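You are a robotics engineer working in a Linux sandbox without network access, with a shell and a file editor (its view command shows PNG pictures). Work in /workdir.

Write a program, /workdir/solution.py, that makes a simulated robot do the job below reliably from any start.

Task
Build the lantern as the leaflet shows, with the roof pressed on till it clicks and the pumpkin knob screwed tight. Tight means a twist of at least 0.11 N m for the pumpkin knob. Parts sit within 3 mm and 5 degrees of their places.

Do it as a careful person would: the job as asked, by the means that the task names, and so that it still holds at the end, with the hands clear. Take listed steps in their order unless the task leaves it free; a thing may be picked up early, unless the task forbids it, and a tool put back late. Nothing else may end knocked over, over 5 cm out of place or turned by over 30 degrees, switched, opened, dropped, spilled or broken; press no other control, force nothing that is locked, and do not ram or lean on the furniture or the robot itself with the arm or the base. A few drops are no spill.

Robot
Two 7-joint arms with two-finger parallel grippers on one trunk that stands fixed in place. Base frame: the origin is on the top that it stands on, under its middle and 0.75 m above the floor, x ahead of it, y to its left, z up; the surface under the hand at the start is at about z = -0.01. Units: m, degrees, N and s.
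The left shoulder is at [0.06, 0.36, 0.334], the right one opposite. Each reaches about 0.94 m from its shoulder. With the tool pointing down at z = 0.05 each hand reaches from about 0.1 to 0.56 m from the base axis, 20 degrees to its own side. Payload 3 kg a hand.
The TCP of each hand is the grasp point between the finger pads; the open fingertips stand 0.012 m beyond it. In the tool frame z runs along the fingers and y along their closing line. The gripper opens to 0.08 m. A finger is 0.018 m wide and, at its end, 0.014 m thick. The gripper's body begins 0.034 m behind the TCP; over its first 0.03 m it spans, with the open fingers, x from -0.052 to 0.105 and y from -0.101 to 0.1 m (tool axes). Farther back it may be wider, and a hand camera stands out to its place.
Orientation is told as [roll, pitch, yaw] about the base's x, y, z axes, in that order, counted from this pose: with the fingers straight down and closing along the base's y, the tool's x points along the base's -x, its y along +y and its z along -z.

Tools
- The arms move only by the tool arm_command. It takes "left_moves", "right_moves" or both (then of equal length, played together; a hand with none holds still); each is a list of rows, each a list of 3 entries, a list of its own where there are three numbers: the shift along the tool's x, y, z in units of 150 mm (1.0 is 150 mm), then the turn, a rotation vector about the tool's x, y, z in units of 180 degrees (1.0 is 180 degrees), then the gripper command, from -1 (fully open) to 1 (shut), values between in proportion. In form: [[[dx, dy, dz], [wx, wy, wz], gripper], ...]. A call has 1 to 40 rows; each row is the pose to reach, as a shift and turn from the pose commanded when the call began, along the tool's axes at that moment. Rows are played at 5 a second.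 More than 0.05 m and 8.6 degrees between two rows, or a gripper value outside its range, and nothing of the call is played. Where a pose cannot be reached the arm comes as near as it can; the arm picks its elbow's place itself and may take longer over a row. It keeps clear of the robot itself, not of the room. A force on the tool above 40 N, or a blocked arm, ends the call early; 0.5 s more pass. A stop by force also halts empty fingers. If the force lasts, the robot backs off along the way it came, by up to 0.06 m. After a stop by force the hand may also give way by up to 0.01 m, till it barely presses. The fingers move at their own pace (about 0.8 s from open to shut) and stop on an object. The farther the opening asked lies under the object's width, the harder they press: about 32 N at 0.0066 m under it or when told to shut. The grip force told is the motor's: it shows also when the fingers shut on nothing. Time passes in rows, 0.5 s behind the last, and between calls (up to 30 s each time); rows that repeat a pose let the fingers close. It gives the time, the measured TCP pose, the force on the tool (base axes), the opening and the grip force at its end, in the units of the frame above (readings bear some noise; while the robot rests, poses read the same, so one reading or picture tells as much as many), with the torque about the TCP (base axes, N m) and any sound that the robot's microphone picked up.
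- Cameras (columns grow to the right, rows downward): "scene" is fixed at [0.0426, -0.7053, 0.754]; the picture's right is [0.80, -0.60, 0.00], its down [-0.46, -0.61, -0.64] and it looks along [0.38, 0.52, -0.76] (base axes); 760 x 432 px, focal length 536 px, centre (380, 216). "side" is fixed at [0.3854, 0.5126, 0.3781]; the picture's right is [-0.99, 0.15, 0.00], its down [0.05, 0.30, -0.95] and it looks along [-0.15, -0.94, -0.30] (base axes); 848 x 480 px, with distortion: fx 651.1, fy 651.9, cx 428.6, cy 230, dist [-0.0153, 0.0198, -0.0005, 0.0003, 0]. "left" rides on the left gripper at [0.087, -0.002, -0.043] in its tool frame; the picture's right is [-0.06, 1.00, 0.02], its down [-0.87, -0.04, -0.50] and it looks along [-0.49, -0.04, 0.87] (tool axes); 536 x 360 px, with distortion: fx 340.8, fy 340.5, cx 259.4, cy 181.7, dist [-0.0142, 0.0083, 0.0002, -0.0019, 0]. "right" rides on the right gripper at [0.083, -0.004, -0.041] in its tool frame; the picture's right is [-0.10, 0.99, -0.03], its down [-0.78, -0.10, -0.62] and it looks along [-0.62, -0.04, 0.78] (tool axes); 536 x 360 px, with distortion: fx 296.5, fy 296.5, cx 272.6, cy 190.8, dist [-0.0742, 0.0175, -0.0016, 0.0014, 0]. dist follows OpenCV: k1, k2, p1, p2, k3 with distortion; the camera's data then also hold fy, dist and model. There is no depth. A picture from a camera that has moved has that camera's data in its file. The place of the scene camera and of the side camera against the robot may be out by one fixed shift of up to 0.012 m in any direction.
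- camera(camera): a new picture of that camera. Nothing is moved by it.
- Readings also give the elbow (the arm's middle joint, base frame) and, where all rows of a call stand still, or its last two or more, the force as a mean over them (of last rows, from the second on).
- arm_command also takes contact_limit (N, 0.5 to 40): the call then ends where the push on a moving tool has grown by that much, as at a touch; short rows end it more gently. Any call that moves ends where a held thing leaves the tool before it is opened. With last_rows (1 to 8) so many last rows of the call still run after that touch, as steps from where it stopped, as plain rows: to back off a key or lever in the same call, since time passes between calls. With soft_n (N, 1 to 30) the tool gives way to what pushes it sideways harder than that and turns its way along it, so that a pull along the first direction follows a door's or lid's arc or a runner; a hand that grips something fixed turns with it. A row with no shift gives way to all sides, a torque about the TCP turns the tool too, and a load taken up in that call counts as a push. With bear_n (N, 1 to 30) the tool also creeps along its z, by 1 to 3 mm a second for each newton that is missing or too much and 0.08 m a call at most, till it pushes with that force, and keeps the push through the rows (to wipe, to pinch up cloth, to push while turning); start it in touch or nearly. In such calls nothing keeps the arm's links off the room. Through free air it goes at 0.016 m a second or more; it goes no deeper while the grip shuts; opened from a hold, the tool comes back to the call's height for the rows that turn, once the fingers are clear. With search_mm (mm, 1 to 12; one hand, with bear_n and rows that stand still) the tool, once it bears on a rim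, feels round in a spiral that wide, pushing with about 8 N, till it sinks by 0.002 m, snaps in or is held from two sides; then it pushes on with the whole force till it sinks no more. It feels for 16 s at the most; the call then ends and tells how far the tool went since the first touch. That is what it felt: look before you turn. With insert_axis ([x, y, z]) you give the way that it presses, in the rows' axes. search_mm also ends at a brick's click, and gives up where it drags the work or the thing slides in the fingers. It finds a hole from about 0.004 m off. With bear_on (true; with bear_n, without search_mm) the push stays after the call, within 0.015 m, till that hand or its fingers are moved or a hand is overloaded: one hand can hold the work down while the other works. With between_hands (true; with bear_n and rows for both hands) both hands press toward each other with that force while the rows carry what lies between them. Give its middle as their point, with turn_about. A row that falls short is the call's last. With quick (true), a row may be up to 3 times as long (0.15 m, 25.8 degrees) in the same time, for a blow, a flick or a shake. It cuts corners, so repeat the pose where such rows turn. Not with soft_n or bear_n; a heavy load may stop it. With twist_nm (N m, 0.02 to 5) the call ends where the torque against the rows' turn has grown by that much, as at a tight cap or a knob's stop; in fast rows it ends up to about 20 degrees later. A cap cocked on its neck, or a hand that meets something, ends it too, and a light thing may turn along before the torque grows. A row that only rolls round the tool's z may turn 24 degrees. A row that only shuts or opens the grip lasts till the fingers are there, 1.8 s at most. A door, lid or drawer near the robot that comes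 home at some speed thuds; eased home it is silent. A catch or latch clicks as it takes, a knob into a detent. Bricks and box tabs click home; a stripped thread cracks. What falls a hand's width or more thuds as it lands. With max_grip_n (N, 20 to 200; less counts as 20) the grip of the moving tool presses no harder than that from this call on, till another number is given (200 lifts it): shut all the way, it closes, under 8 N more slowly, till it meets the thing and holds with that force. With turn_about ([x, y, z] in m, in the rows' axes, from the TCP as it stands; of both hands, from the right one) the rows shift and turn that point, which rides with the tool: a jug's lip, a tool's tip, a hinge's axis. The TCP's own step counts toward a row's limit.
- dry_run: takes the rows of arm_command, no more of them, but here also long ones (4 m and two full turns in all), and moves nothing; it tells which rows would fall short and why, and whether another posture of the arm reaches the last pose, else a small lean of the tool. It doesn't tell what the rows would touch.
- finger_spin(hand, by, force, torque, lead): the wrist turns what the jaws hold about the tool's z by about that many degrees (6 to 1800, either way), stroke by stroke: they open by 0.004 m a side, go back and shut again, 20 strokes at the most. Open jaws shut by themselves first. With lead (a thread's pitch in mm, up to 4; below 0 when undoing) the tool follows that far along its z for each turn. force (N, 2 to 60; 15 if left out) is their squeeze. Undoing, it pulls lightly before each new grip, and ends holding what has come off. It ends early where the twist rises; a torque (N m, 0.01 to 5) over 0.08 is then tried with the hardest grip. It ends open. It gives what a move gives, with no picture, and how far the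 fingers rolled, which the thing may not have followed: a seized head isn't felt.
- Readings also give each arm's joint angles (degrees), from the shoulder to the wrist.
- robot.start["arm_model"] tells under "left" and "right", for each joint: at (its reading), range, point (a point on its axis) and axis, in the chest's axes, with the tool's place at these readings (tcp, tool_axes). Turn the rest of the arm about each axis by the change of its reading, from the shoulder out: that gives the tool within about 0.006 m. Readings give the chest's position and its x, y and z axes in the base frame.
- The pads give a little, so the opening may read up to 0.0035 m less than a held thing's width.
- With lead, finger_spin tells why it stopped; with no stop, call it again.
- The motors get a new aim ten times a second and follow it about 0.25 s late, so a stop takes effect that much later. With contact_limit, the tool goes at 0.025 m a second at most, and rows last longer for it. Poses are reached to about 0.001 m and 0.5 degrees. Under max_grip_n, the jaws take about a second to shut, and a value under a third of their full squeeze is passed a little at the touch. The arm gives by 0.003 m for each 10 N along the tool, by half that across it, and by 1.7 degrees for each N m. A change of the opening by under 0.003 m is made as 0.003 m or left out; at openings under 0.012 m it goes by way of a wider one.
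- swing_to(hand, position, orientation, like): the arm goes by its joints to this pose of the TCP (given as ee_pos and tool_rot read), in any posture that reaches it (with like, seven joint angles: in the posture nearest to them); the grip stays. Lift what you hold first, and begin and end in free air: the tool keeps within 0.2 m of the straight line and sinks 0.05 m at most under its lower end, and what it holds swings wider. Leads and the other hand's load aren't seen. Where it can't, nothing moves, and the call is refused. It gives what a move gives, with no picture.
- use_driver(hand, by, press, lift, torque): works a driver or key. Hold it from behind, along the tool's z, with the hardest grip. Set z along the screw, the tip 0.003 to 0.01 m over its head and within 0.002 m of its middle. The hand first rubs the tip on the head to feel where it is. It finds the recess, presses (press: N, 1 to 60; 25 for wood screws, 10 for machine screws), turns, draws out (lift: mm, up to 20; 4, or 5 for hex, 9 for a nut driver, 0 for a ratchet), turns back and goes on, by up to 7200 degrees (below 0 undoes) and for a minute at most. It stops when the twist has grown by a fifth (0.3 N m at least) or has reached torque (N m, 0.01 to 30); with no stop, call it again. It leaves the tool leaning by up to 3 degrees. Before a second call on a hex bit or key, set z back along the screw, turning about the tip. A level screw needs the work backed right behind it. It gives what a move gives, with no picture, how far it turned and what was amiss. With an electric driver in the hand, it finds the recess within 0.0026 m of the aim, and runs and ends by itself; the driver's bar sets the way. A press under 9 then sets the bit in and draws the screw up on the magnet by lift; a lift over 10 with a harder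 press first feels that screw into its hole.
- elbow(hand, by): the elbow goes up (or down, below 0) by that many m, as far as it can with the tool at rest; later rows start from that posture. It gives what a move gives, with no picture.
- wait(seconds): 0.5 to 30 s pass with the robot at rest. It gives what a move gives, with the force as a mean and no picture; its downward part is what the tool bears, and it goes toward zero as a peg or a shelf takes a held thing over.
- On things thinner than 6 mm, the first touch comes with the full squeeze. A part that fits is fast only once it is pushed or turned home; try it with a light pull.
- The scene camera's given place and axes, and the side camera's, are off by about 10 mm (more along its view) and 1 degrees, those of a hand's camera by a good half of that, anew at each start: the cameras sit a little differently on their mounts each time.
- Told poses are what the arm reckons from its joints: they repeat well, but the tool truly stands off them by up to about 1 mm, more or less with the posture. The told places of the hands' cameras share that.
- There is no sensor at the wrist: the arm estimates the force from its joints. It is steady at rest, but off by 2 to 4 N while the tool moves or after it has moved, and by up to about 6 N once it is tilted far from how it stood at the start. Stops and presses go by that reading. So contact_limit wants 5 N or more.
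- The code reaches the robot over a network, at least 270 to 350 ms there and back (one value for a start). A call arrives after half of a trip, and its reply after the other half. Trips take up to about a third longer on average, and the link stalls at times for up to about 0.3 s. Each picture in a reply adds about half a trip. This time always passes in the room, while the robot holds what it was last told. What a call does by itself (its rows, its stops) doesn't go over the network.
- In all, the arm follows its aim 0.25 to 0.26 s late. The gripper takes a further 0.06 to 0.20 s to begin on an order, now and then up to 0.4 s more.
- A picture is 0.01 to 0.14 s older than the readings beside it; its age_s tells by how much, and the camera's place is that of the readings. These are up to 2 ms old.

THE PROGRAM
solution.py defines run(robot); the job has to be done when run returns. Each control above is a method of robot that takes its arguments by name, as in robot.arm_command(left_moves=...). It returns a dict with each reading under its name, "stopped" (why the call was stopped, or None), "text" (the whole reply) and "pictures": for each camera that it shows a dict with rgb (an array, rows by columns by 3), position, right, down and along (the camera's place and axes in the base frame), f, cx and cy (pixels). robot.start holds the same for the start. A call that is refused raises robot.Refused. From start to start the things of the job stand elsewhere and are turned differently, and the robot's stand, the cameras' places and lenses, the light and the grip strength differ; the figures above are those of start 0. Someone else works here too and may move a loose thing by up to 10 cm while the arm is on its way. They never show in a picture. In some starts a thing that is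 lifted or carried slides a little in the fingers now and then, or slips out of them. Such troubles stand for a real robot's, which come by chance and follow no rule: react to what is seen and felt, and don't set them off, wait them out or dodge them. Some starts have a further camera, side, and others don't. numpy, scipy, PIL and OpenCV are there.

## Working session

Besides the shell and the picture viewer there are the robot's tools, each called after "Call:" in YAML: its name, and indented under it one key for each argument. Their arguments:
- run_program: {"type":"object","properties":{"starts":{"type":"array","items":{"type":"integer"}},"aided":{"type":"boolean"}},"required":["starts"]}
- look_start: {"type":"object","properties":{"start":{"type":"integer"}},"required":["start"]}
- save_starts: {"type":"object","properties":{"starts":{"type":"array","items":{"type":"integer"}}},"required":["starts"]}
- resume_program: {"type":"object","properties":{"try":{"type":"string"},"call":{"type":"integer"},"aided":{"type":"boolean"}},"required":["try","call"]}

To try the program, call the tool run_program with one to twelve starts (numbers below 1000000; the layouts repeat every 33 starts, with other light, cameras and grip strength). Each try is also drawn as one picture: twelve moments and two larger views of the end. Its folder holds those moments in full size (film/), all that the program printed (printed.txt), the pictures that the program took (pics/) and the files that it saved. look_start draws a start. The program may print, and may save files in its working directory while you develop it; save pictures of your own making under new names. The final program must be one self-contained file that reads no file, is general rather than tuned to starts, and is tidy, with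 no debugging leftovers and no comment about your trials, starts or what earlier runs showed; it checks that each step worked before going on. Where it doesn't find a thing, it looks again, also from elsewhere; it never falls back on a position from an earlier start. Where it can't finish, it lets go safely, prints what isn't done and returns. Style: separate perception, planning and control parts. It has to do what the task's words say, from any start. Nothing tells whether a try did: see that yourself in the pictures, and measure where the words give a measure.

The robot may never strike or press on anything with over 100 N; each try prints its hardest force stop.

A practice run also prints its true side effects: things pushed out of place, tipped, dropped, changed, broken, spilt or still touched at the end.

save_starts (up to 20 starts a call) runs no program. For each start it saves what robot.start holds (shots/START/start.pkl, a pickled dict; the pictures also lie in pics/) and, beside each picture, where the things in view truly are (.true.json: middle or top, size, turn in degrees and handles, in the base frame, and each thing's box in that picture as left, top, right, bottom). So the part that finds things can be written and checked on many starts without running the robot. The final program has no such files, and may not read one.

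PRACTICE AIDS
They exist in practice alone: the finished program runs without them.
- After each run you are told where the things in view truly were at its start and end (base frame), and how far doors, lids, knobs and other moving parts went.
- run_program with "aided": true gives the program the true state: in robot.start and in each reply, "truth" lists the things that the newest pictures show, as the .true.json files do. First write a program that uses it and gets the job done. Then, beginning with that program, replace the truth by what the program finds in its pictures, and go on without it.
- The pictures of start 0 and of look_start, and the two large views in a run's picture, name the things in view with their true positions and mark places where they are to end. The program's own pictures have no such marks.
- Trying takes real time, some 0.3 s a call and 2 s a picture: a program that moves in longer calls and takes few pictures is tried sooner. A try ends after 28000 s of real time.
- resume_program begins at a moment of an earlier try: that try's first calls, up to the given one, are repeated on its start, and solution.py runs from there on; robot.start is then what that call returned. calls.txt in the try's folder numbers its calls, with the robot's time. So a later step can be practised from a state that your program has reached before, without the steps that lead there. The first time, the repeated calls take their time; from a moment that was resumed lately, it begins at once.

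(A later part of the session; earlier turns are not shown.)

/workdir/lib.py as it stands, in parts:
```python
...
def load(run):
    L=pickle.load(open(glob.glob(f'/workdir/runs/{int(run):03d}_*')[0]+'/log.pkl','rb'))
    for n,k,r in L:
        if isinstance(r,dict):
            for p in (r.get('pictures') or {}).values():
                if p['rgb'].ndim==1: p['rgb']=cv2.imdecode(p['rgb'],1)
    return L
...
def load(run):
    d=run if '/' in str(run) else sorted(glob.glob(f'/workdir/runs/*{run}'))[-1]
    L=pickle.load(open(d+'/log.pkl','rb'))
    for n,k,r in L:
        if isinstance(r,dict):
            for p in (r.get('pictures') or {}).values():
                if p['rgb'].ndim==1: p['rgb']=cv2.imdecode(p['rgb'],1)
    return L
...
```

Call:
run_program:
  starts: [309,310,311,312,313,314,315,316,317,318,319,320]

```text
start 309: the program ran to its end; ended at 1305 s after 807 calls; force stops 0; side effects: none; picture: runs/052_start309/film.png
truly, at the start (base frame, m): lantern frame middle [0.236, -0.244, 0.037], turned 139.0 degrees; battery candle middle [0.406, -0.17, 0.027], turned 59.0 degrees; orange pane middle [0.342, -0.459, 0.036], turned 59.0 degrees; green pane middle [0.224, -0.388, 0.036], turned -121.0 degrees; purple pane middle [0.307, -0.437, 0.036], turned 59.0 degrees; yellow pane middle [0.263, -0.411, 0.036], turned -121.0 degrees; lantern roof middle [0.308, -0.027, 0.022], turned -113.0 degrees; pumpkin knob middle [0.362, -0.272, 0.006], turned -106.0 degrees; lantern leaflet middle [0.571, -0.306, 0.124], turned -101.0 degrees; skeleton leaflet middle [0.383, -0.74, 0.124], turned -114.0 degrees; skeleton arm middle [0.207, -0.585, 0.087], turned -96.0 degrees; skeleton arm middle [0.163, -0.58, 0.087], turned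 -96.0 degrees; pane holder middle [0.285, -0.424, 0.0], turned -121.0 degrees; thumb knob middle [0.416, 0.071, 0.011], turned 126.0 degrees; limb holder middle [0.162, -0.584, 0.026], turned -96.0 degrees; sweet dish middle [0.48, 0.168, 0.006], turned 84.0 degrees
truly, at the end (base frame, m): lantern frame middle [0.238, -0.212, 0.037], turned 130.0 degrees; battery candle middle [0.237, -0.213, 0.041], turned 40.0 degrees; orange pane middle [0.201, -0.244, 0.044], turned -50.0 degrees; green pane middle [0.269, -0.249, 0.044], turned 40.0 degrees; purple pane middle [0.274, -0.181, 0.044], turned 130.0 degrees; yellow pane middle [0.206, -0.176, 0.044], turned -140.0 degrees; lantern roof middle [0.238, -0.212, 0.107], turned -140.0 degrees; pumpkin knob middle [0.238, -0.212, 0.144], turned -25.0 degrees; pane holder middle [0.285, -0.424, 0.0], turned -121.0 degrees; lantern leaflet middle [0.571, -0.306, 0.124], turned -101.0 degrees; thumb knob middle [0.416, 0.071, 0.011], turned 126.0 degrees; skeleton arm middle [0.207, -0.585, 0.087], turned -96.0 degrees; skeleton arm middle [0.163, -0.58, 0.087], turned -96.0 degrees; green spider leg middle [0.291, 0.144, 0.024], turned -96.0 degrees; skeleton leg middle [0.088, -0.553, 0.036], turned -96.0 degrees; green spider leg middle [0.333, 0.14, 0.024], turned -96.0 degrees
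Setback: the knob was not where it had been
The lantern is built.

start 310: the program ran to its end; ended at 1156 s after 725 calls; force stops 0; side effects: none; picture: runs/052_start310/film.png
truly, at the start (base frame, m): lantern frame middle [0.344, -0.138, 0.043], turned -159.0 degrees; battery candle middle [0.216, -0.283, 0.033], turned 149.0 degrees; orange pane middle [0.179, 0.047, 0.042], turned 86.0 degrees; green pane middle [0.133, 0.05, 0.042], turned -94.0 degrees; purple pane middle [0.229, 0.044, 0.042], turned 86.0 degrees; yellow pane middle [0.27, 0.041, 0.042], turned -94.0 degrees; lantern roof middle [0.35, -0.302, 0.028], turned -1.0 degrees; pumpkin knob middle [0.256, -0.189, 0.012], turned -92.0 degrees; lantern leaflet middle [0.583, -0.105, 0.13], turned -81.0 degrees; skeleton arm middle [0.277, -0.496, 0.093], turned -84.0 degrees; thumb knob middle [0.412, 0.148, 0.017], turned 115.0 degrees; skeleton arm middle [0.233, -0.501, 0.093], turned -84.0 degrees; limb holder middle [0.233, -0.505, 0.032], turned -84.0 degrees; skeleton leaflet middle [0.475, -0.668, 0.13], turned -90.0 degrees; skeleton leg middle [0.154, -0.489, 0.042], turned -84.0 degrees; green spider leg middle [0.297, 0.243, 0.03], turned -84.0 degrees
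truly, at the end (base frame, m): lantern frame middle [0.343, -0.137, 0.043], turned -167.0 degrees; battery candle middle [0.343, -0.138, 0.047], turned 178.0 degrees; orange pane middle [0.296, -0.148, 0.05], turned 103.0 degrees; green pane middle [0.355, -0.184, 0.05], turned -167.0 degrees; purple pane middle [0.391, -0.127, 0.05], turned 103.0 degrees; yellow pane middle [0.332, -0.091, 0.05], turned -167.0 degrees; lantern roof middle [0.343, -0.137, 0.114], turned -77.0 degrees; pumpkin knob middle [0.343, -0.137, 0.15], turned 176.0 degrees; pane holder middle [0.203, 0.046, 0.006], turned -94.0 degrees; lantern leaflet middle [0.583, -0.105, 0.13], turned -81.0 degrees; thumb knob middle [0.412, 0.148, 0.017], turned 115.0 degrees; skeleton leg middle [0.154, -0.489, 0.042], turned -84.0 degrees; green spider leg middle [0.171, 0.23, 0.03], turned -84.0 degrees; skeleton arm middle [0.233, -0.501, 0.093], turned -84.0 degrees; skeleton arm middle [0.277, -0.496, 0.093], turned -84.0 degrees; green spider leg middle [0.213, 0.235, 0.03], turned -84.0 degrees
The lantern is built.

start 311: the program ran to its end; ended at 1165 s after 695 calls; force stops 0; side effects: none; picture: runs/052_start311/film.png
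truly, at the start (base frame, m): lantern frame middle [0.21, -0.252, 0.043], turned 44.0 degrees; battery candle middle [0.195, -0.062, 0.032], turned 79.0 degrees; orange pane middle [0.37, 0.016, 0.041], turned -111.0 degrees; green pane middle [0.324, 0.034, 0.041], turned -111.0 degrees; purple pane middle [0.281, 0.051, 0.041], turned -111.0 degrees; yellow pane middle [0.409, 0.001, 0.041], turned -111.0 degrees; lantern roof middle [0.385, -0.28, 0.028], turned -12.0 degrees; pumpkin knob middle [0.362, -0.066, 0.011], turned 91.0 degrees; lantern leaflet middle [0.608, -0.143, 0.129], turned -82.0 degrees; skeleton arm middle [0.32, -0.498, 0.092], turned -83.0 degrees; skeleton arm middle [0.276, -0.503, 0.092], turned -83.0 degrees; skeleton leaflet middle [0.544, -0.63, 0.129], turned -84.0 degrees; limb holder middle [0.276, -0.507, 0.032], turned -83.0 degrees; skeleton leg middle [0.197, -0.492, 0.041], turned -83.0 degrees; skeleton leg middle [0.203, -0.54, 0.041], turned -83.0 degrees; thumb knob middle [0.429, 0.168, 0.016], turned 136.0 degrees
truly, at the end (base frame, m): lantern frame middle [0.212, -0.148, 0.043], turned 35.0 degrees; battery candle middle [0.212, -0.149, 0.046], turned 9.0 degrees; orange pane middle [0.173, -0.176, 0.049], turned -55.0 degrees; green pane middle [0.24, -0.188, 0.049], turned -145.0 degrees; purple pane middle [0.252, -0.121, 0.049], turned -55.0 degrees; yellow pane middle [0.185, -0.109, 0.049], turned -145.0 degrees; lantern roof middle [0.212, -0.148, 0.113], turned -55.0 degrees; pumpkin knob middle [0.212, -0.148, 0.15], turned 66.0 degrees; skeleton arm middle [0.32, -0.498, 0.092], turned -83.0 degrees; skeleton arm middle [0.276, -0.503, 0.092], turned -83.0 degrees; pane holder middle [0.347, 0.025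, 0.006], turned -111.0 degrees; lantern leaflet middle [0.608, -0.143, 0.129], turned -82.0 degrees; limb holder middle [0.276, -0.507, 0.032], turned -83.0 degrees; skeleton leg middle [0.197, -0.492, 0.041], turned -83.0 degrees; skeleton leg middle [0.203, -0.54, 0.041], turned -83.0 degrees; skeleton leaflet middle [0.544, -0.63, 0.129], turned -84.0 degrees
The lantern is built.

start 312: the program ran to its end; ended at 1334 s after 802 calls; force stops 0; side effects: none; picture: runs/052_start312/film.png
truly, at the start (base frame, m): lantern frame middle [0.337, -0.322, 0.044], turned -60.0 degrees; battery candle middle [0.06, -0.554, 0.033], turned 177.0 degrees; orange pane middle [0.246, -0.174, 0.042], turned 86.0 degrees; green pane middle [0.296, -0.177, 0.042], turned 86.0 degrees; purple pane middle [0.337, -0.18, 0.042], turned -94.0 degrees; yellow pane middle [0.2, -0.171, 0.042], turned -94.0 degrees; lantern roof middle [0.267, -0.527, 0.029], turned -86.0 degrees; pumpkin knob middle [0.18, -0.257, 0.012], turned 144.0 degrees; lantern leaflet middle [0.576, -0.218, 0.13], turned -98.0 degrees; thumb knob middle [0.46, -0.005, 0.017], turned 72.0 degrees; green spider leg middle [0.365, 0.046, 0.03], turned -94.0 degrees; sweet dish middle [0.471, 0.129, 0.012], turned 55.0 degrees; spider leaflet middle [0.641, 0.239, 0.13], turned -94.0 degrees; green spider leg middle [0.324, 0.049, 0.03], turned -94.0 degrees; skeleton arm middle [0.216, -0.678, 0.093], turned -94.0 degrees; skeleton arm middle [0.172, -0.675, 0.093], turned -94.0 degrees
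truly, at the end (base frame, m): lantern frame middle [0.338, -0.322, 0.044], turned -71.0 degrees; battery candle middle [0.338, -0.322, 0.047], turned -12.0 degrees; orange pane middle [0.293, -0.338, 0.05], turned -71.0 degrees; green pane middle [0.354, -0.367, 0.05], turned 19.0 degrees; purple pane middle [0.383, -0.305, 0.05], turned -71.0 degrees; yellow pane middle [0.322, -0.277, 0.05], turned -161.0 degrees; lantern roof middle [0.338, -0.322, 0.114], turned 19.0 degrees; pumpkin knob middle [0.338, -0.322, 0.151], turned -166.0 degrees; pane holder middle [0.271, -0.176, 0.007], turned -94.0 degrees; lantern leaflet middle [0.576, -0.218, 0.13], turned -98.0 degrees; skeleton arm middle [0.216, -0.678, 0.093], turned -94.0 degrees; thumb knob middle [0.46, -0.005, 0.017], turned 72.0 degrees; skeleton arm middle [0.172, -0.675, 0.093], turned -94.0 degrees; skeleton leaflet middle [0.39, -0.822, 0.13], turned -87.0 degrees; green spider leg middle [0.365, 0.046, 0.03], turned -94.0 degrees; green spider leg middle [0.324, 0.049, 0.03], turned -94.0 degrees
Setback: the frame was not where it had been
Setback: the frame was not where it had been
The lantern is built.

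start 313: the program ran to its end; ended at 1693 s after 938 calls; force stops 0; side effects: none; picture: runs/052_start313/film.png
truly, at the start (base frame, m): lantern frame middle [0.248, -0.222, 0.037], turned -66.0 degrees; battery candle middle [0.07, -0.231, 0.026], turned -66.0 degrees; orange pane middle [0.151, 0.012, 0.035], turned 83.0 degrees; green pane middle [0.197, 0.007, 0.035], turned -97.0 degrees; purple pane middle [0.288, -0.005, 0.035], turned -97.0 degrees; yellow pane middle [0.247, 0.0, 0.035], turned 83.0 degrees; lantern roof middle [0.307, -0.422, 0.022], turned -9.0 degrees; pumpkin knob middle [0.139, -0.474, 0.005], turned 54.0 degrees; skeleton arm middle [0.192, -0.564, 0.086], turned -96.0 degrees; skeleton arm middle [0.148, -0.56, 0.086], turned -96.0 degrees; lantern leaflet middle [0.524, -0.28, 0.123], turned -96.0 degrees; limb holder middle [0.147, -0.564, 0.026], turned -96.0 degrees; thumb knob middle [0.463, 0.047, 0.01], turned 72.0 degrees; skeleton leaflet middle [0.319, -0.76, 0.123], turned -104.0 degrees; skeleton leg middle [0.073, -0.532, 0.035], turned -96.0 degrees; skeleton leg middle [0.068, -0.579, 0.035], turned -96.0 degrees
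truly, at the end (base frame, m): lantern frame middle [0.249, -0.221, 0.037], turned -81.0 degrees; battery candle middle [0.248, -0.221, 0.04], turned 22.0 degrees; orange pane middle [0.201, -0.23, 0.043], turned -81.0 degrees; green pane middle [0.257, -0.269, 0.043], turned 9.0 degrees; purple pane middle [0.296, -0.213, 0.043], turned -81.0 degrees; yellow pane middle [0.241, -0.174, 0.043], turned -171.0 degrees; lantern roof middle [0.249, -0.221, 0.107], turned -171.0 degrees; pumpkin knob middle [0.249, -0.221, 0.143], turned 42.0 degrees; pane holder middle [0.262, -0.003, 0.0], turned -98.0 degrees; lantern leaflet middle [0.524, -0.28, 0.123], turned -96.0 degrees; skeleton arm middle [0.192, -0.564, 0.086], turned -96.0 degrees; skeleton leg middle [0.073, -0.532, 0.035], turned -96.0 degrees; thumb knob middle [0.463, 0.047, 0.01], turned 72.0 degrees; limb holder middle [0.147, -0.564, 0.026], turned -96.0 degrees; green spider leg middle [0.281, 0.164, 0.023], turned -96.0 degrees; green spider leg middle [0.323, 0.16, 0.023], turned -96.0 degrees
Setback: the left arm cannot go on from this posture
Setback: the candle was not where it had been
Setback: the green pane met something on the way to its seat
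Setback: the green pane met something on the way to its seat
Setback: neither hand has room to get the orange pane to its seat
Setback: neither hand has room to get the orange pane to its seat
Setback: neither hand has room to get the orange pane to its seat
Setback: neither hand has room to get the knob to its seat
Setback: neither hand has room to get the knob to its seat
Setback: neither hand has room to get the knob to its seat
Setback: neither hand has room to get the knob to its seat
The lantern is built.

start 314: the program ran to its end; ended at 1279 s after 745 calls; force stops 0; side effects: none; picture: runs/052_start314/film.png
truly, at the start (base frame, m): lantern frame middle [0.305, -0.522, 0.04], turned 17.0 degrees; battery candle middle [0.122, -0.562, 0.029], turned -174.0 degrees; orange pane middle [0.362, -0.355, 0.038], turned 52.0 degrees; green pane middle [0.289, -0.299, 0.038], turned -128.0 degrees; purple pane middle [0.253, -0.271, 0.038], turned -128.0 degrees; yellow pane middle [0.329, -0.33, 0.038], turned 52.0 degrees; lantern roof middle [0.352, -0.727, 0.025], turned 178.0 degrees; pumpkin knob middle [0.143, -0.731, 0.008], turned -103.0 degrees; spider leaflet middle [0.617, 0.092, 0.126], turned -90.0 degrees; lantern leaflet middle [0.582, -0.459, 0.126], turned -90.0 degrees; sweet dish middle [0.453, -0.088, 0.008], turned 96.0 degrees; pane holder middle [0.309, -0.314, 0.003], turned -128.0 degrees; thumb knob middle [0.462, -0.215, 0.013], turned 92.0 degrees; green spider leg middle [0.357, -0.121, 0.026], turned -90.0 degrees; green spider leg middle [0.315, -0.121, 0.026], turned -90.0 degrees
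truly, at the end (base frame, m): lantern frame middle [0.308, -0.511, 0.04], turned 7.0 degrees; battery candle middle [0.309, -0.491, 0.046], turned 174.0 degrees; orange pane middle [0.26, -0.517, 0.046], turned -83.0 degrees; green pane middle [0.314, -0.559, 0.046], turned 7.0 degrees; purple pane middle [0.356, -0.505, 0.046], turned 97.0 degrees; yellow pane middle [0.301, -0.463, 0.046], turned 7.0 degrees; lantern roof middle [0.308, -0.511, 0.11], turned -83.0 degrees; pumpkin knob middle [0.308, -0.511, 0.147], turned -36.0 degrees; thumb knob middle [0.462, -0.215, 0.013], turned 92.0 degrees; lantern leaflet middle [0.582, -0.459, 0.126], turned -90.0 degrees; pane holder middle [0.309, -0.314, 0.003], turned -128.0 degrees; green spider leg middle [0.357, -0.121, 0.026], turned -90.0 degrees; green spider leg middle [0.315, -0.121, 0.026], turned -90.0 degrees; green spider leg middle [0.273, -0.121, 0.026], turned -90.0 degrees; sweet dish middle [0.453, -0.088, 0.008], turned 96.0 degrees; green spider leg middle [0.231, -0.121, 0.026], turned -90.0 degrees
Setback: the candle was not where it had been
Setback: the frame was not where it had been
The lantern is built.

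start 315: the program ran to its end; ended at 1077 s after 682 calls; force stops 0; side effects: none; picture: runs/052_start315/film.png
truly, at the start (base frame, m): lantern frame middle [0.309, -0.186, 0.042], turned -4.0 degrees; battery candle middle [0.149, -0.157, 0.031], turned 30.0 degrees; orange pane middle [0.325, -0.399, 0.04], turned -163.0 degrees; green pane middle [0.296, -0.307, 0.04], turned -163.0 degrees; purple pane middle [0.31, -0.351, 0.04], turned -163.0 degrees; yellow pane middle [0.337, -0.439, 0.04], turned -163.0 degrees; lantern roof middle [0.138, -0.019, 0.027], turned 180.0 degrees; pumpkin knob middle [0.084, -0.139, 0.01], turned 165.0 degrees; lantern leaflet middle [0.521, -0.171, 0.128], turned -95.0 degrees; skeleton leaflet middle [0.369, -0.664, 0.128], turned -135.0 degrees; pane holder middle [0.317, -0.375, 0.005], turned -163.0 degrees; skeleton arm middle [0.179, -0.548, 0.091], turned -91.0 degrees; thumb knob middle [0.358, 0.067, 0.015], turned 86.0 degrees; skeleton arm middle [0.135, -0.547, 0.091], turned -91.0 degrees; sweet dish middle [0.395, 0.223, 0.01], turned 89.0 degrees; limb holder middle [0.134, -0.551, 0.031], turned -91.0 degrees
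truly, at the end (base frame, m): lantern frame middle [0.308, -0.185, 0.042], turned -15.0 degrees; battery candle middle [0.308, -0.186, 0.045], turned 31.0 degrees; orange pane middle [0.261, -0.173, 0.048], turned -105.0 degrees; green pane middle [0.296, -0.232, 0.048], turned 165.0 degrees; purple pane middle [0.355, -0.197, 0.048], turned -105.0 degrees; yellow pane middle [0.32, -0.138, 0.048], turned 165.0 degrees; lantern roof middle [0.308, -0.185, 0.112], turned -105.0 degrees; pumpkin knob middle [0.308, -0.185, 0.148], turned -90.0 degrees; lantern leaflet middle [0.521, -0.171, 0.128], turned -95.0 degrees; pane holder middle [0.317, -0.376, 0.005], turned -163.0 degrees; thumb knob middle [0.358, 0.067, 0.015], turned 86.0 degrees; skeleton leaflet middle [0.369, -0.664, 0.128], turned -135.0 degrees; skeleton arm middle [0.179, -0.548, 0.091], turned -91.0 degrees; skeleton arm middle [0.135, -0.547, 0.091], turned -91.0 degrees; green spider leg middle [0.292, 0.183, 0.028], turned -91.0 degrees; limb holder middle [0.134, -0.551, 0.031], turned -91.0 degrees
The lantern is built.

start 316: the program ran to its end; ended at 1204 s after 734 calls; force stops 0; side effects: none; picture: runs/052_start316/film.png
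truly, at the start (base frame, m): lantern frame middle [0.231, -0.222, 0.039], turned -97.0 degrees; battery candle middle [0.423, -0.181, 0.029], turned -11.0 degrees; orange pane middle [0.403, -0.408, 0.038], turned 90.0 degrees; green pane middle [0.311, -0.408, 0.038], turned -90.0 degrees; purple pane middle [0.265, -0.408, 0.038], turned -90.0 degrees; yellow pane middle [0.361, -0.408, 0.038], turned 90.0 degrees; lantern roof middle [0.322, 0.003, 0.024], turned -97.0 degrees; pumpkin knob middle [0.193, -0.483, 0.008], turned -41.0 degrees; thumb knob middle [0.448, 0.065, 0.013], turned 120.0 degrees; lantern leaflet middle [0.585, -0.198, 0.126], turned -96.0 degrees; green spider leg middle [0.361, 0.155, 0.026], turned -92.0 degrees; sweet dish middle [0.462, 0.186, 0.008], turned 102.0 degrees; skeleton arm middle [0.242, -0.575, 0.089], turned -92.0 degrees; green spider leg middle [0.319, 0.156, 0.026], turned -92.0 degrees; pane holder middle [0.336, -0.408, 0.002], turned -90.0 degrees; green spider leg middle [0.277, 0.158, 0.026], turned -92.0 degrees
truly, at the end (base frame, m): lantern frame middle [0.231, -0.222, 0.039], turned -101.0 degrees; battery candle middle [0.231, -0.222, 0.043], turned -82.0 degrees; orange pane middle [0.184, -0.212, 0.046], turned 79.0 degrees; green pane middle [0.222, -0.269, 0.046], turned 169.0 degrees; purple pane middle [0.279, -0.231, 0.046], turned -101.0 degrees; yellow pane middle [0.24, -0.175, 0.046], turned -11.0 degrees; lantern roof middle [0.231, -0.222, 0.11], turned 169.0 degrees; pumpkin knob middle [0.231, -0.222, 0.146], turned 53.0 degrees; pane holder middle [0.335, -0.408, 0.002], turned -90.0 degrees; lantern leaflet middle [0.585, -0.198, 0.126], turned -96.0 degrees; skeleton arm middle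 [0.242, -0.575, 0.089], turned -92.0 degrees; skeleton arm middle [0.198, -0.574, 0.089], turned -92.0 degrees; skeleton leg middle [0.122, -0.552, 0.038], turned -92.0 degrees; limb holder middle [0.198, -0.578, 0.028], turned -92.0 degrees; thumb knob middle [0.448, 0.065, 0.013], turned 120.0 degrees; green spider leg middle [0.235, 0.159, 0.026], turned -92.0 degrees
Setback: the right arm cannot go on from this posture
The lantern is built.

start 317: the program ran to its end; ended at 1320 s after 779 calls; force stops 0; side effects: none; picture: runs/052_start317/film.png
truly, at the start (base frame, m): lantern frame middle [0.301, -0.258, 0.045], turned -101.0 degrees; battery candle middle [0.266, -0.371, 0.035], turned 13.0 degrees; orange pane middle [0.159, -0.047, 0.044], turned 76.0 degrees; green pane middle [0.293, -0.08, 0.044], turned -104.0 degrees; purple pane middle [0.204, -0.058, 0.044], turned -104.0 degrees; yellow pane middle [0.253, -0.07, 0.044], turned 76.0 degrees; lantern roof middle [0.292, -0.474, 0.03], turned -86.0 degrees; pumpkin knob middle [0.077, -0.473, 0.014], turned -33.0 degrees; lantern leaflet middle [0.559, -0.286, 0.132], turned -89.0 degrees; skeleton arm middle [0.266, -0.631, 0.095], turned -83.0 degrees; skeleton arm middle [0.223, -0.636, 0.095], turned -83.0 degrees; thumb knob middle [0.317, 0.028, 0.019], turned 137.0 degrees; limb holder middle [0.223, -0.64, 0.034], turned -83.0 degrees; skeleton leg middle [0.144, -0.626, 0.044], turned -83.0 degrees; sweet dish middle [0.37, 0.163, 0.013], turned 97.0 degrees; skeleton leaflet middle [0.483, -0.738, 0.132], turned -97.0 degrees
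truly, at the end (base frame, m): lantern frame middle [0.304, -0.258, 0.045], turned -110.0 degrees; battery candle middle [0.304, -0.258, 0.049], turned 8.0 degrees; orange pane middle [0.288, -0.304, 0.052], turned 160.0 degrees; green pane middle [0.349, -0.274, 0.052], turned -110.0 degrees; purple pane middle [0.32, -0.213, 0.052], turned 160.0 degrees; yellow pane middle [0.259, -0.242, 0.052], turned 70.0 degrees; lantern roof middle [0.304, -0.258, 0.115], turned -20.0 degrees; pumpkin knob middle [0.304, -0.258, 0.152], turned 7.0 degrees; lantern leaflet middle [0.559, -0.286, 0.132], turned -89.0 degrees; pane holder middle [0.266, -0.074, 0.008], turned -104.0 degrees; skeleton arm middle [0.266, -0.631, 0.095], turned -83.0 degrees; skeleton arm middle [0.223, -0.636, 0.095], turned -83.0 degrees; limb holder middle [0.223, -0.64, 0.034], turned -83.0 degrees; thumb knob middle [0.317, 0.028, 0.019], turned 137.0 degrees; skeleton leg middle [0.144, -0.626, 0.044], turned -83.0 degrees; skeleton leaflet middle [0.483, -0.738, 0.132], turned -97.0 degrees
Setback: neither hand has room to get the knob to its seat
The lantern is built.

start 318: the program ran to its end; ended at 1225 s after 791 calls; force stops 0; side effects: none; picture: runs/052_start318/film.png
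truly, at the start (base frame, m): lantern frame middle [0.4, -0.092, 0.037], turned -34.0 degrees; battery candle middle [0.201, -0.065, 0.026], turned -17.0 degrees; orange pane middle [0.25, 0.057, 0.035], turned 119.0 degrees; green pane middle [0.29, 0.079, 0.035], turned -61.0 degrees; purple pane middle [0.371, 0.124, 0.035], turned -61.0 degrees; yellow pane middle [0.334, 0.103, 0.035], turned 119.0 degrees; lantern roof middle [0.346, -0.308, 0.022], turned -38.0 degrees; pumpkin knob middle [0.173, -0.215, 0.005], turned -123.0 degrees; thumb knob middle [0.463, 0.197, 0.01], turned 100.0 degrees; lantern leaflet middle [0.596, -0.094, 0.123], turned -92.0 degrees; sweet dish middle [0.459, 0.337, 0.005], turned 74.0 degrees; spider leaflet middle [0.618, 0.484, 0.123], turned -89.0 degrees; green spider leg middle [0.361, 0.267, 0.023], turned -89.0 degrees; green spider leg middle [0.319, 0.266, 0.023], turned -89.0 degrees; skeleton arm middle [0.277, -0.468, 0.086], turned -89.0 degrees; skeleton leaflet middle [0.491, -0.634, 0.123], turned -119.0 degrees
truly, at the end (base frame, m): lantern frame middle [0.398, -0.092, 0.037], turned -49.0 degrees; battery candle middle [0.398, -0.092, 0.04], turned -173.0 degrees; orange pane middle [0.362, -0.124, 0.043], turned 131.0 degrees; green pane middle [0.43, -0.128, 0.043], turned -139.0 degrees; purple pane middle [0.434, -0.06, 0.043], turned -49.0 degrees; yellow pane middle [0.366, -0.056, 0.043], turned 41.0 degrees; lantern roof middle [0.398, -0.092, 0.107], turned 41.0 degrees; pumpkin knob middle [0.398, -0.092, 0.144], turned -158.0 degrees; lantern leaflet middle [0.596, -0.094, 0.123], turned -92.0 degrees; pane holder middle [0.31, 0.09, 0.0], turned -61.0 degrees; skeleton arm middle [0.277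, -0.468, 0.086], turned -89.0 degrees; skeleton arm middle [0.233, -0.469, 0.086], turned -89.0 degrees; limb holder middle [0.233, -0.473, 0.026], turned -89.0 degrees; thumb knob middle [0.463, 0.197, 0.01], turned 100.0 degrees; skeleton leg middle [0.156, -0.45, 0.035], turned -89.0 degrees; skeleton leaflet middle [0.491, -0.634, 0.123], turned -119.0 degrees
Setback: the candle was not where it had been
Setback: the yellow pane slipped out of the fingers
Setback: the orange pane slipped out of the fingers
Setback: the frame was not where it had been
The lantern is built.

start 319: the program ran to its end; ended at 1330 s after 790 calls; force stops 0; side effects: none; picture: runs/052_start319/film.png
truly, at the start (base frame, m): lantern frame middle [0.243, -0.134, 0.038], turned -178.0 degrees; battery candle middle [0.325, -0.278, 0.027], turned 94.0 degrees; orange pane middle [0.383, -0.221, 0.037], turned 169.0 degrees; green pane middle [0.41, -0.085, 0.037], turned -11.0 degrees; purple pane middle [0.392, -0.175, 0.037], turned -11.0 degrees; yellow pane middle [0.402, -0.126, 0.037], turned 169.0 degrees; lantern roof middle [0.215, 0.029, 0.023], turned -177.0 degrees; pumpkin knob middle [0.201, -0.319, 0.006], turned -16.0 degrees; lantern leaflet middle [0.615, -0.047, 0.125], turned -93.0 degrees; skeleton arm middle [0.284, -0.475, 0.088], turned -88.0 degrees; skeleton leaflet middle [0.482, -0.631, 0.125], turned -94.0 degrees; skeleton arm middle [0.24, -0.477, 0.088], turned -88.0 degrees; limb holder middle [0.24, -0.481, 0.027], turned -88.0 degrees; skeleton leg middle [0.164, -0.507, 0.037], turned -88.0 degrees; skeleton leg middle [0.162, -0.459, 0.037], turned -88.0 degrees; pane holder middle [0.397, -0.151, 0.001], turned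 -11.0 degrees
truly, at the end (base frame, m): lantern frame middle [0.244, -0.133, 0.038], turned 175.0 degrees; battery candle middle [0.244, -0.133, 0.041], turned -91.0 degrees; orange pane middle [0.195, -0.129, 0.045], turned -95.0 degrees; green pane middle [0.24, -0.181, 0.045], turned 175.0 degrees; purple pane middle [0.291, -0.137, 0.045], turned 85.0 degrees; yellow pane middle [0.248, -0.085, 0.045], turned -5.0 degrees; lantern roof middle [0.244, -0.133, 0.108], turned 175.0 degrees; pumpkin knob middle [0.244, -0.133, 0.145], turned -141.0 degrees; skeleton arm middle [0.284, -0.475, 0.088], turned -88.0 degrees; skeleton arm middle [0.24, -0.477, 0.088], turned -88.0 degrees; pane holder middle [0.397, -0.151, 0.001], turned -11.0 degrees; limb holder middle [0.24, -0.481, 0.027], turned -88.0 degrees; skeleton leg middle [0.162, -0.459, 0.037], turned -88.0 degrees; skeleton leg middle [0.164, -0.507, 0.037], turned -88.0 degrees; skeleton leaflet middle [0.482, -0.631, 0.125], turned -94.0 degrees; lantern leaflet middle [0.615, -0.047, 0.125], turned -93.0 degrees
Setback: the green pane was not where it had been
Setback: the orange pane was not where it had been
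Setback: the orange pane was not where it had been
Setback: the orange pane was not where it had been
Setback: the orange pane was not where it had been
The lantern is built.

start 320: the program ran to its end; ended at 1350 s after 743 calls; force stops 0; side effects: none; picture: runs/052_start320/film.png
truly, at the start (base frame, m): lantern frame middle [0.318, -0.426, 0.039], turned 106.0 degrees; battery candle middle [0.018, -0.531, 0.028], turned -27.0 degrees; orange pane middle [0.344, -0.224, 0.037], turned 75.0 degrees; green pane middle [0.255, -0.201, 0.037], turned -105.0 degrees; purple pane middle [0.21, -0.189, 0.037], turned -105.0 degrees; yellow pane middle [0.303, -0.213, 0.037], turned 75.0 degrees; lantern roof middle [0.285, -0.593, 0.024], turned -90.0 degrees; pumpkin knob middle [0.1, -0.634, 0.007], turned 52.0 degrees; lantern leaflet middle [0.525, -0.427, 0.125], turned -97.0 degrees; spider leaflet middle [0.553, 0.118, 0.125], turned -83.0 degrees; sweet dish middle [0.406, -0.025, 0.007], turned 94.0 degrees; pane holder middle [0.279, -0.207, 0.002], turned -105.0 degrees; thumb knob middle [0.341, -0.136, 0.012], turned 93.0 degrees; green spider leg middle [0.307, -0.074, 0.025], turned -92.0 degrees; green spider leg middle [0.265, -0.073, 0.025], turned -92.0 degrees
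truly, at the end (base frame, m): lantern frame middle [0.318, -0.393, 0.039], turned 93.0 degrees; battery candle middle [0.318, -0.394, 0.042], turned 66.0 degrees; orange pane middle [0.27, -0.396, 0.045], turned -87.0 degrees; green pane middle [0.321, -0.442, 0.045], turned -177.0 degrees; purple pane middle [0.366, -0.39, 0.045], turned -87.0 degrees; yellow pane middle [0.316, -0.345, 0.045], turned -177.0 degrees; lantern roof middle [0.318, -0.393, 0.109], turned -87.0 degrees; pumpkin knob middle [0.318, -0.393, 0.146], turned -170.0 degrees; lantern leaflet middle [0.525, -0.427, 0.125], turned -97.0 degrees; pane holder middle [0.279, -0.207, 0.002], turned -105.0 degrees; thumb knob middle [0.341, -0.136, 0.012], turned 93.0 degrees; green spider leg middle [0.307, -0.074, 0.025], turned -92.0 degrees; green spider leg middle [0.265, -0.073, 0.025], turned -92.0 degrees; green spider leg middle [0.223, -0.072, 0.025], turned -92.0 degrees; green spider leg middle [0.181, -0.071, 0.025], turned -92.0 degrees; skeleton arm middle [0.189, -0.805, 0.088], turned -92.0 degrees
Setback: the frame was not where it had been
The lantern is built.
```

```bash
cd /workdir && ./sb 52
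```

```text
== 052_start309: 1 the knob was not where it had been|1 The lantern is built.|
== 052_start310: 1 The lantern is built.|
== 052_start311: 1 The lantern is built.|
== 052_start312: 2 the frame was not where it had been|1 The lantern is built.|
== 052_start313: 1 the left arm cannot go on from this posture|1 the candle was not where it had been|2 the green pane met something on the way to its seat|3 neither hand has room to get the orange pane to its seat|4 neither hand has room to get the knob to its seat|1 The lantern is built.|
== 052_start314: 1 the candle was not where it had been|1 the frame was not where it had been|1 The lantern is built.|
== 052_start315: 1 The lantern is built.|
== 052_start316: 1 the right arm cannot go on from this posture|1 The lantern is built.|
== 052_start317: 1 neither hand has room to get the knob to its seat|1 The lantern is built.|
== 052_start318: 1 the candle was not where it had been|1 the yellow pane slipped out of the fingers|1 the orange pane slipped out of the fingers|1 the frame was not where it had been|1 The lantern is built.|
== 052_start319: 1 the green pane was not where it had been|4 the orange pane was not where it had been|1 The lantern is built.|
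== 052_start320: 1 the frame was not where it had been|1 The lantern is built.|
```

View /workdir/runs/052_start314/film.png

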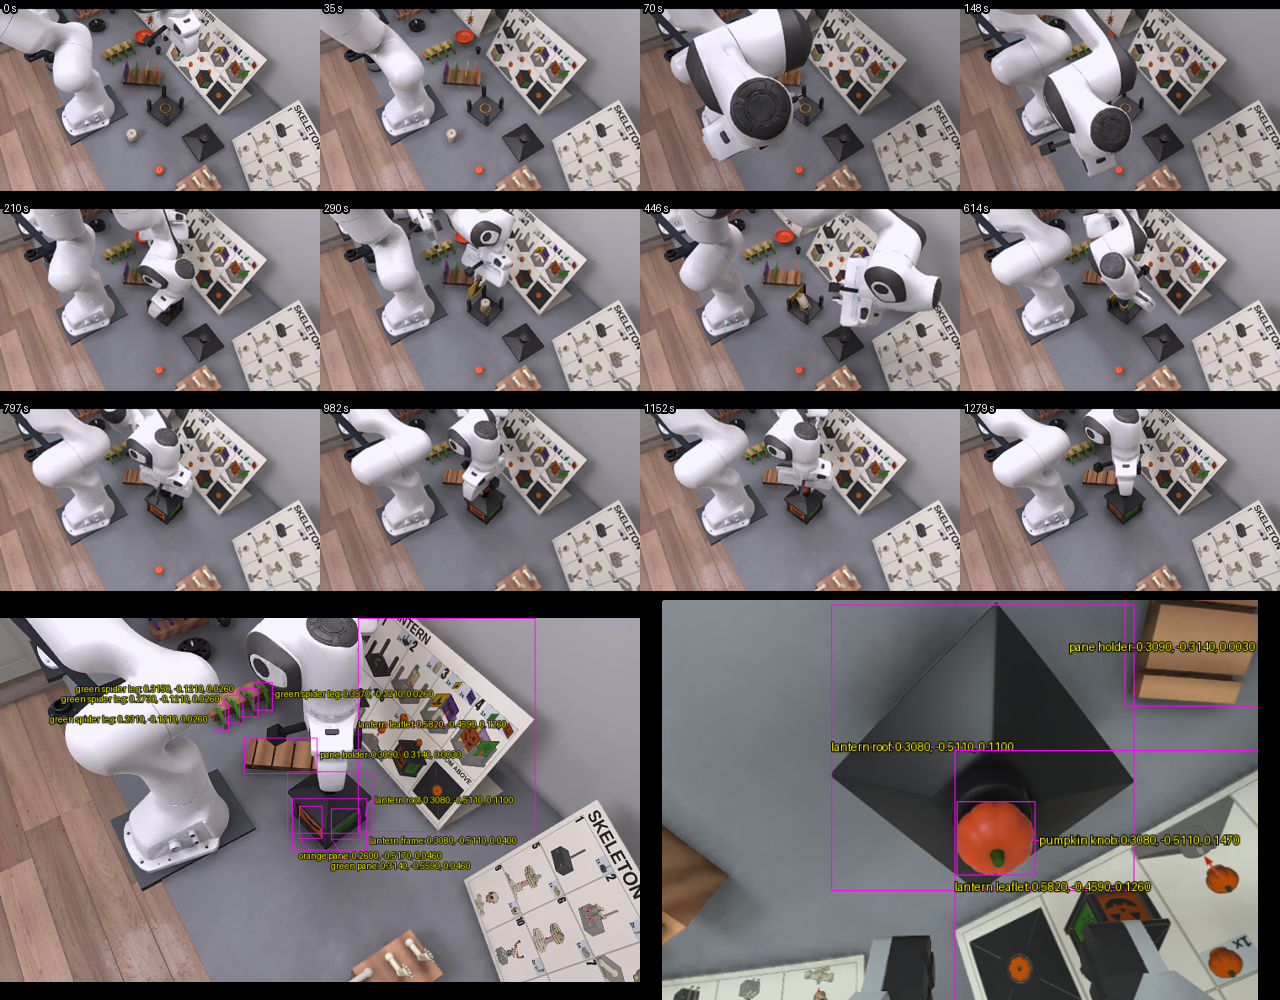

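```bash
cd /workdir && cat pics.py; ls runs/052_start314 runs/052_start314/pics | head -90 | tr '\n' ' '; ls runs/052_start314/pics | wc -l; cat runs/052_start314/printed.txt
```

```text
import cv2,glob,numpy as np,sys,os
d,a,b=sys.argv[1],int(sys.argv[2]),int(sys.argv[3]); step=int(sys.argv[4]) if len(sys.argv)>4 else 1
F=sorted((int(os.path.basename(f).split('_')[0]),f) for f in glob.glob(f'runs/{d}/pics/*.png'))
ims=[]
for n,f in [x for x in F if a<=x[0]<=b][::step][:12]:
    im=cv2.resize(cv2.imread(f),(536,360)); cv2.putText(im,f.split('/')[-1],(5,15),0,.5,(0,0,255),1); ims.append(im)
while len(ims)%3: ims.append(ims[0]*0)
cv2.imwrite('v/a.png',np.vstack([np.hstack(ims[i:i+3]) for i in range(0,len(ims),3)]))
runs/052_start314: calls.txt film film.png pics printed.txt solution.py  runs/052_start314/pics: 000_left.json 000_left.png 000_right.json 000_right.png 000_scene.json 000_scene.png 000_side.json 000_side.png 011_right.json 011_right.png 015_right.json 015_right.png 018_right.json 018_right.png 022_right.json 022_right.png 026_right.json 026_right.png 029_right.json 029_right.png 033_right.json 033_right.png 037_right.json 037_right.png 040_right.json 040_right.png 044_right.json 044_right.png 048_right.json 048_right.png 051_right.json 051_right.png 055_right.json 055_right.png 060_left.json 060_left.png 064_left.json 064_left.png 067_left.json 067_left.png 071_left.json 071_left.png 075_left.json 075_left.png 078_left.json 078_left.png 082_left.json 082_left.png 090_right.json 090_right.png 095_right.json 095_right.png 104_right.json 104_right.png 108_right.json 108_right.png 113_right.json 113_right.png 118_right.json 118_right.png 132_right.json 132_right.png 133_left.json 133_left.png 137_right.json 137_right.png 138_left.json 138_left.png 141_right.json 141_right.png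 142_left.json 142_left.png 146_right.json 146_right.png 147_left.json 147_left.png 150_right.json 150_right.png 151_left.json 151_left.png 157_right.json 492
Setback: the candle was not where it had been
Setback: the frame was not where it had been
The lantern is built.
```

```bash
cd /workdir && awk '$2>=280 && $2<=460' runs/052_start314/calls.txt | awk '{printf "%s:%s:%s ", $1,$2,substr($4,1,3)}'; echo; python3 pics.py 052_start314 185 290 3
```

```text
160:280.8:wai 161:281.1:cam 162:281.7:cam 163:285.2:arm 164:286.5:wai 165:286.9:cam 166:287.4:cam 167:289.9:arm 168:291.4:wai 169:291.7:cam 170:292.2:cam 171:297.5:arm 172:299.0:arm 173:301.3:arm 174:302.6:wai 175:302.9:cam 176:303.5:cam 177:326.2:arm 178:328.2:swi 179:330.9:swi 180:332.7:swi 181:334.0:arm 182:335.5:swi 183:337.2:swi 184:339.1:swi 185:340.8:swi 186:343.2:swi 187:344.5:wai 188:344.9:cam 189:345.6:dry 190:349.9:arm 191:351.2:wai 192:351.6:cam 193:354.1:arm 194:356.3:arm 195:358.9:arm 196:360.5:arm 197:362.8:arm 198:364.2:wai 199:364.5:cam 200:386.5:arm 201:387.8:arm 202:388.9:swi 203:390.2:wai 204:390.7:cam 205:391.4:dry 206:394.9:arm 207:396.3:wai 208:396.7:cam 209:399.2:arm 210:401.1:arm 211:404.6:arm 212:406.5:arm 213:408.8:arm 214:410.2:wai 215:410.5:cam 216:412.2:swi 217:414.1:swi 218:415.8:swi 219:417.1:wai 220:417.5:cam 221:418.8:swi 222:420.6:swi 223:422.7:swi 224:424.1:wai 225:424.4:cam 226:445.8:arm 227:449.5:swi 228:451.6:swi 229:453.7:swi 230:455.1:wai 231:455.4:cam 232:456.0:dry 233:459.3:arm 
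```

View /workdir/v/a.png

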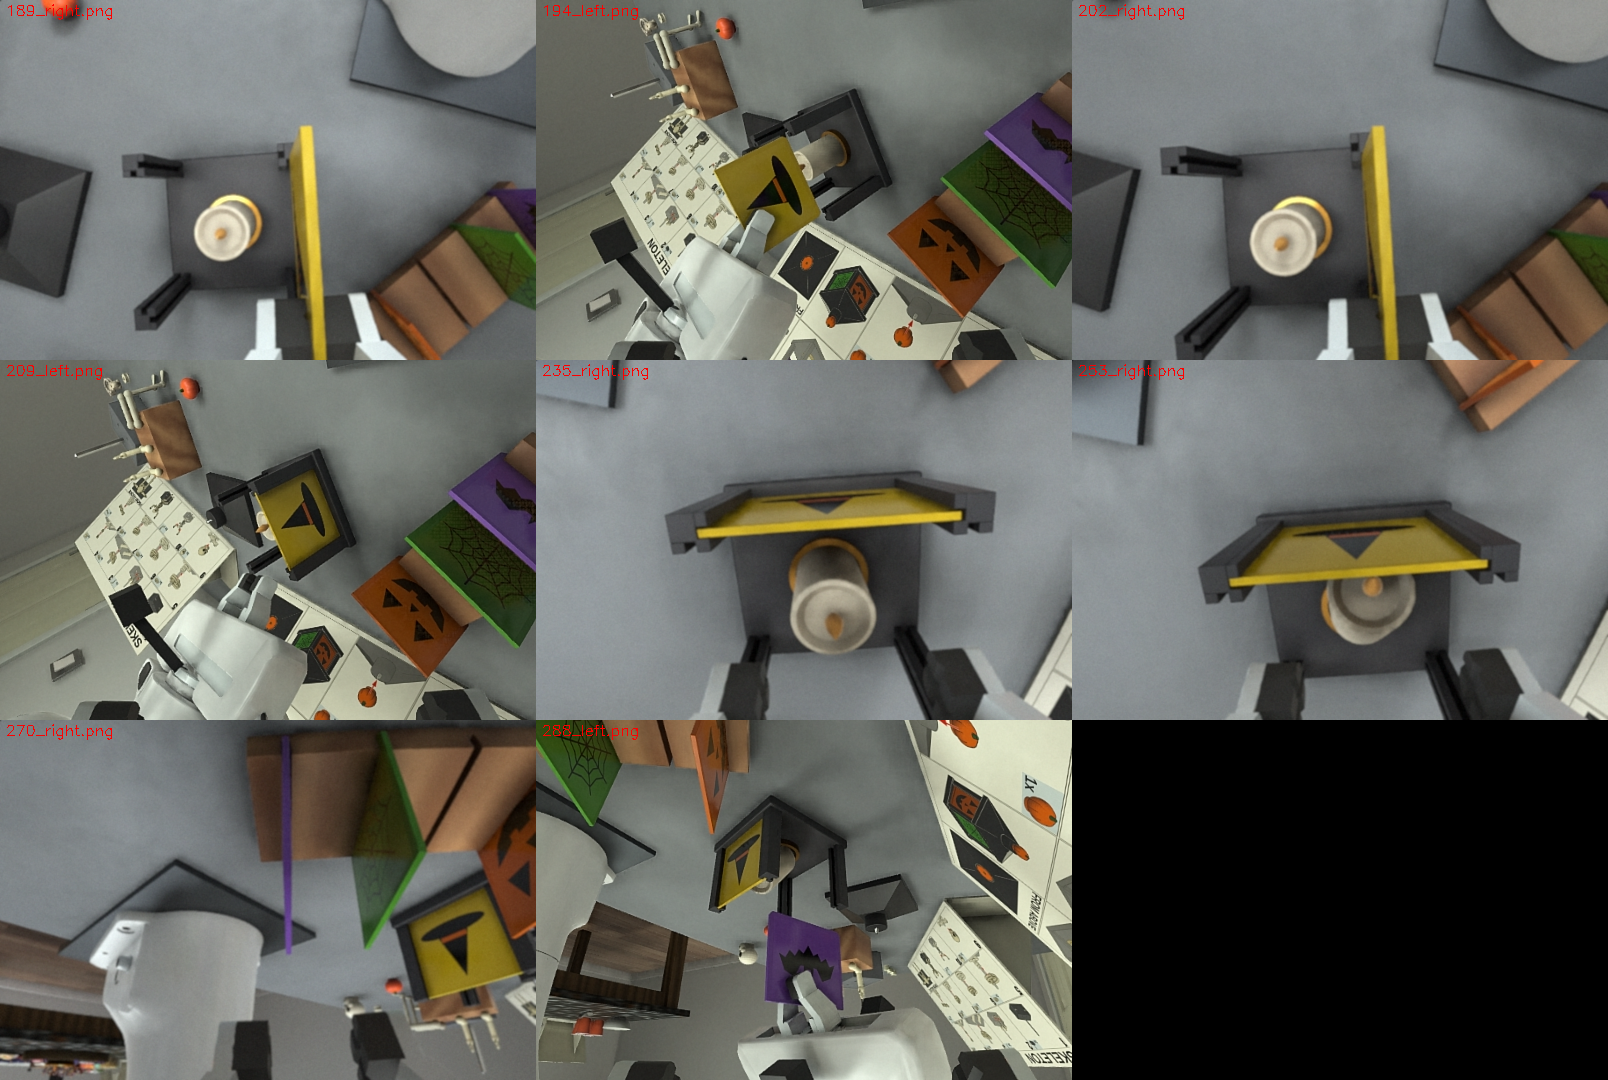

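```bash
cd /workdir && python3 pics.py 052_start314 210 266 1; for f in runs/052_start314/pics/2{1,2,3,4,5}*.json; do python3 -c "
import json,sys
j=json.load(open('$f')); print('$f'[-14:],[round(x,3) for x in j['position']],[round(x,2) for x in j['along']])"; done
```

```text
223_right.json [0.283, -0.469, 0.2] [0.06, -0.25, -0.97]
227_right.json [0.28, -0.455, 0.147] [0.06, -0.25, -0.97]
235_right.json [0.281, -0.442, 0.178] [0.05, -0.27, -0.96]
241_right.json [0.286, -0.466, 0.2] [0.06, -0.25, -0.97]
245_right.json [0.281, -0.452, 0.146] [0.06, -0.25, -0.97]
253_right.json [0.281, -0.42, 0.176] [0.06, -0.26, -0.96]
258_right.json [0.233, -0.426, 0.407] [0.2, -0.17, -0.97]Traceback (most recent call last):
  File "<string>", line 3, in <module>
    j=json.load(open('runs/052_start314/pics/21*.json')); print('runs/052_start314/pics/21*.json'[-14:],[round(x,3) for x in j['position']],[round(x,2) for x in j['along']])
                ~~~~^^^^^^^^^^^^^^^^^^^^^^^^^^^^^^^^^^^
FileNotFoundError: [Errno 2] No such file or directory: 'runs/052_start314/pics/21*.json'
```

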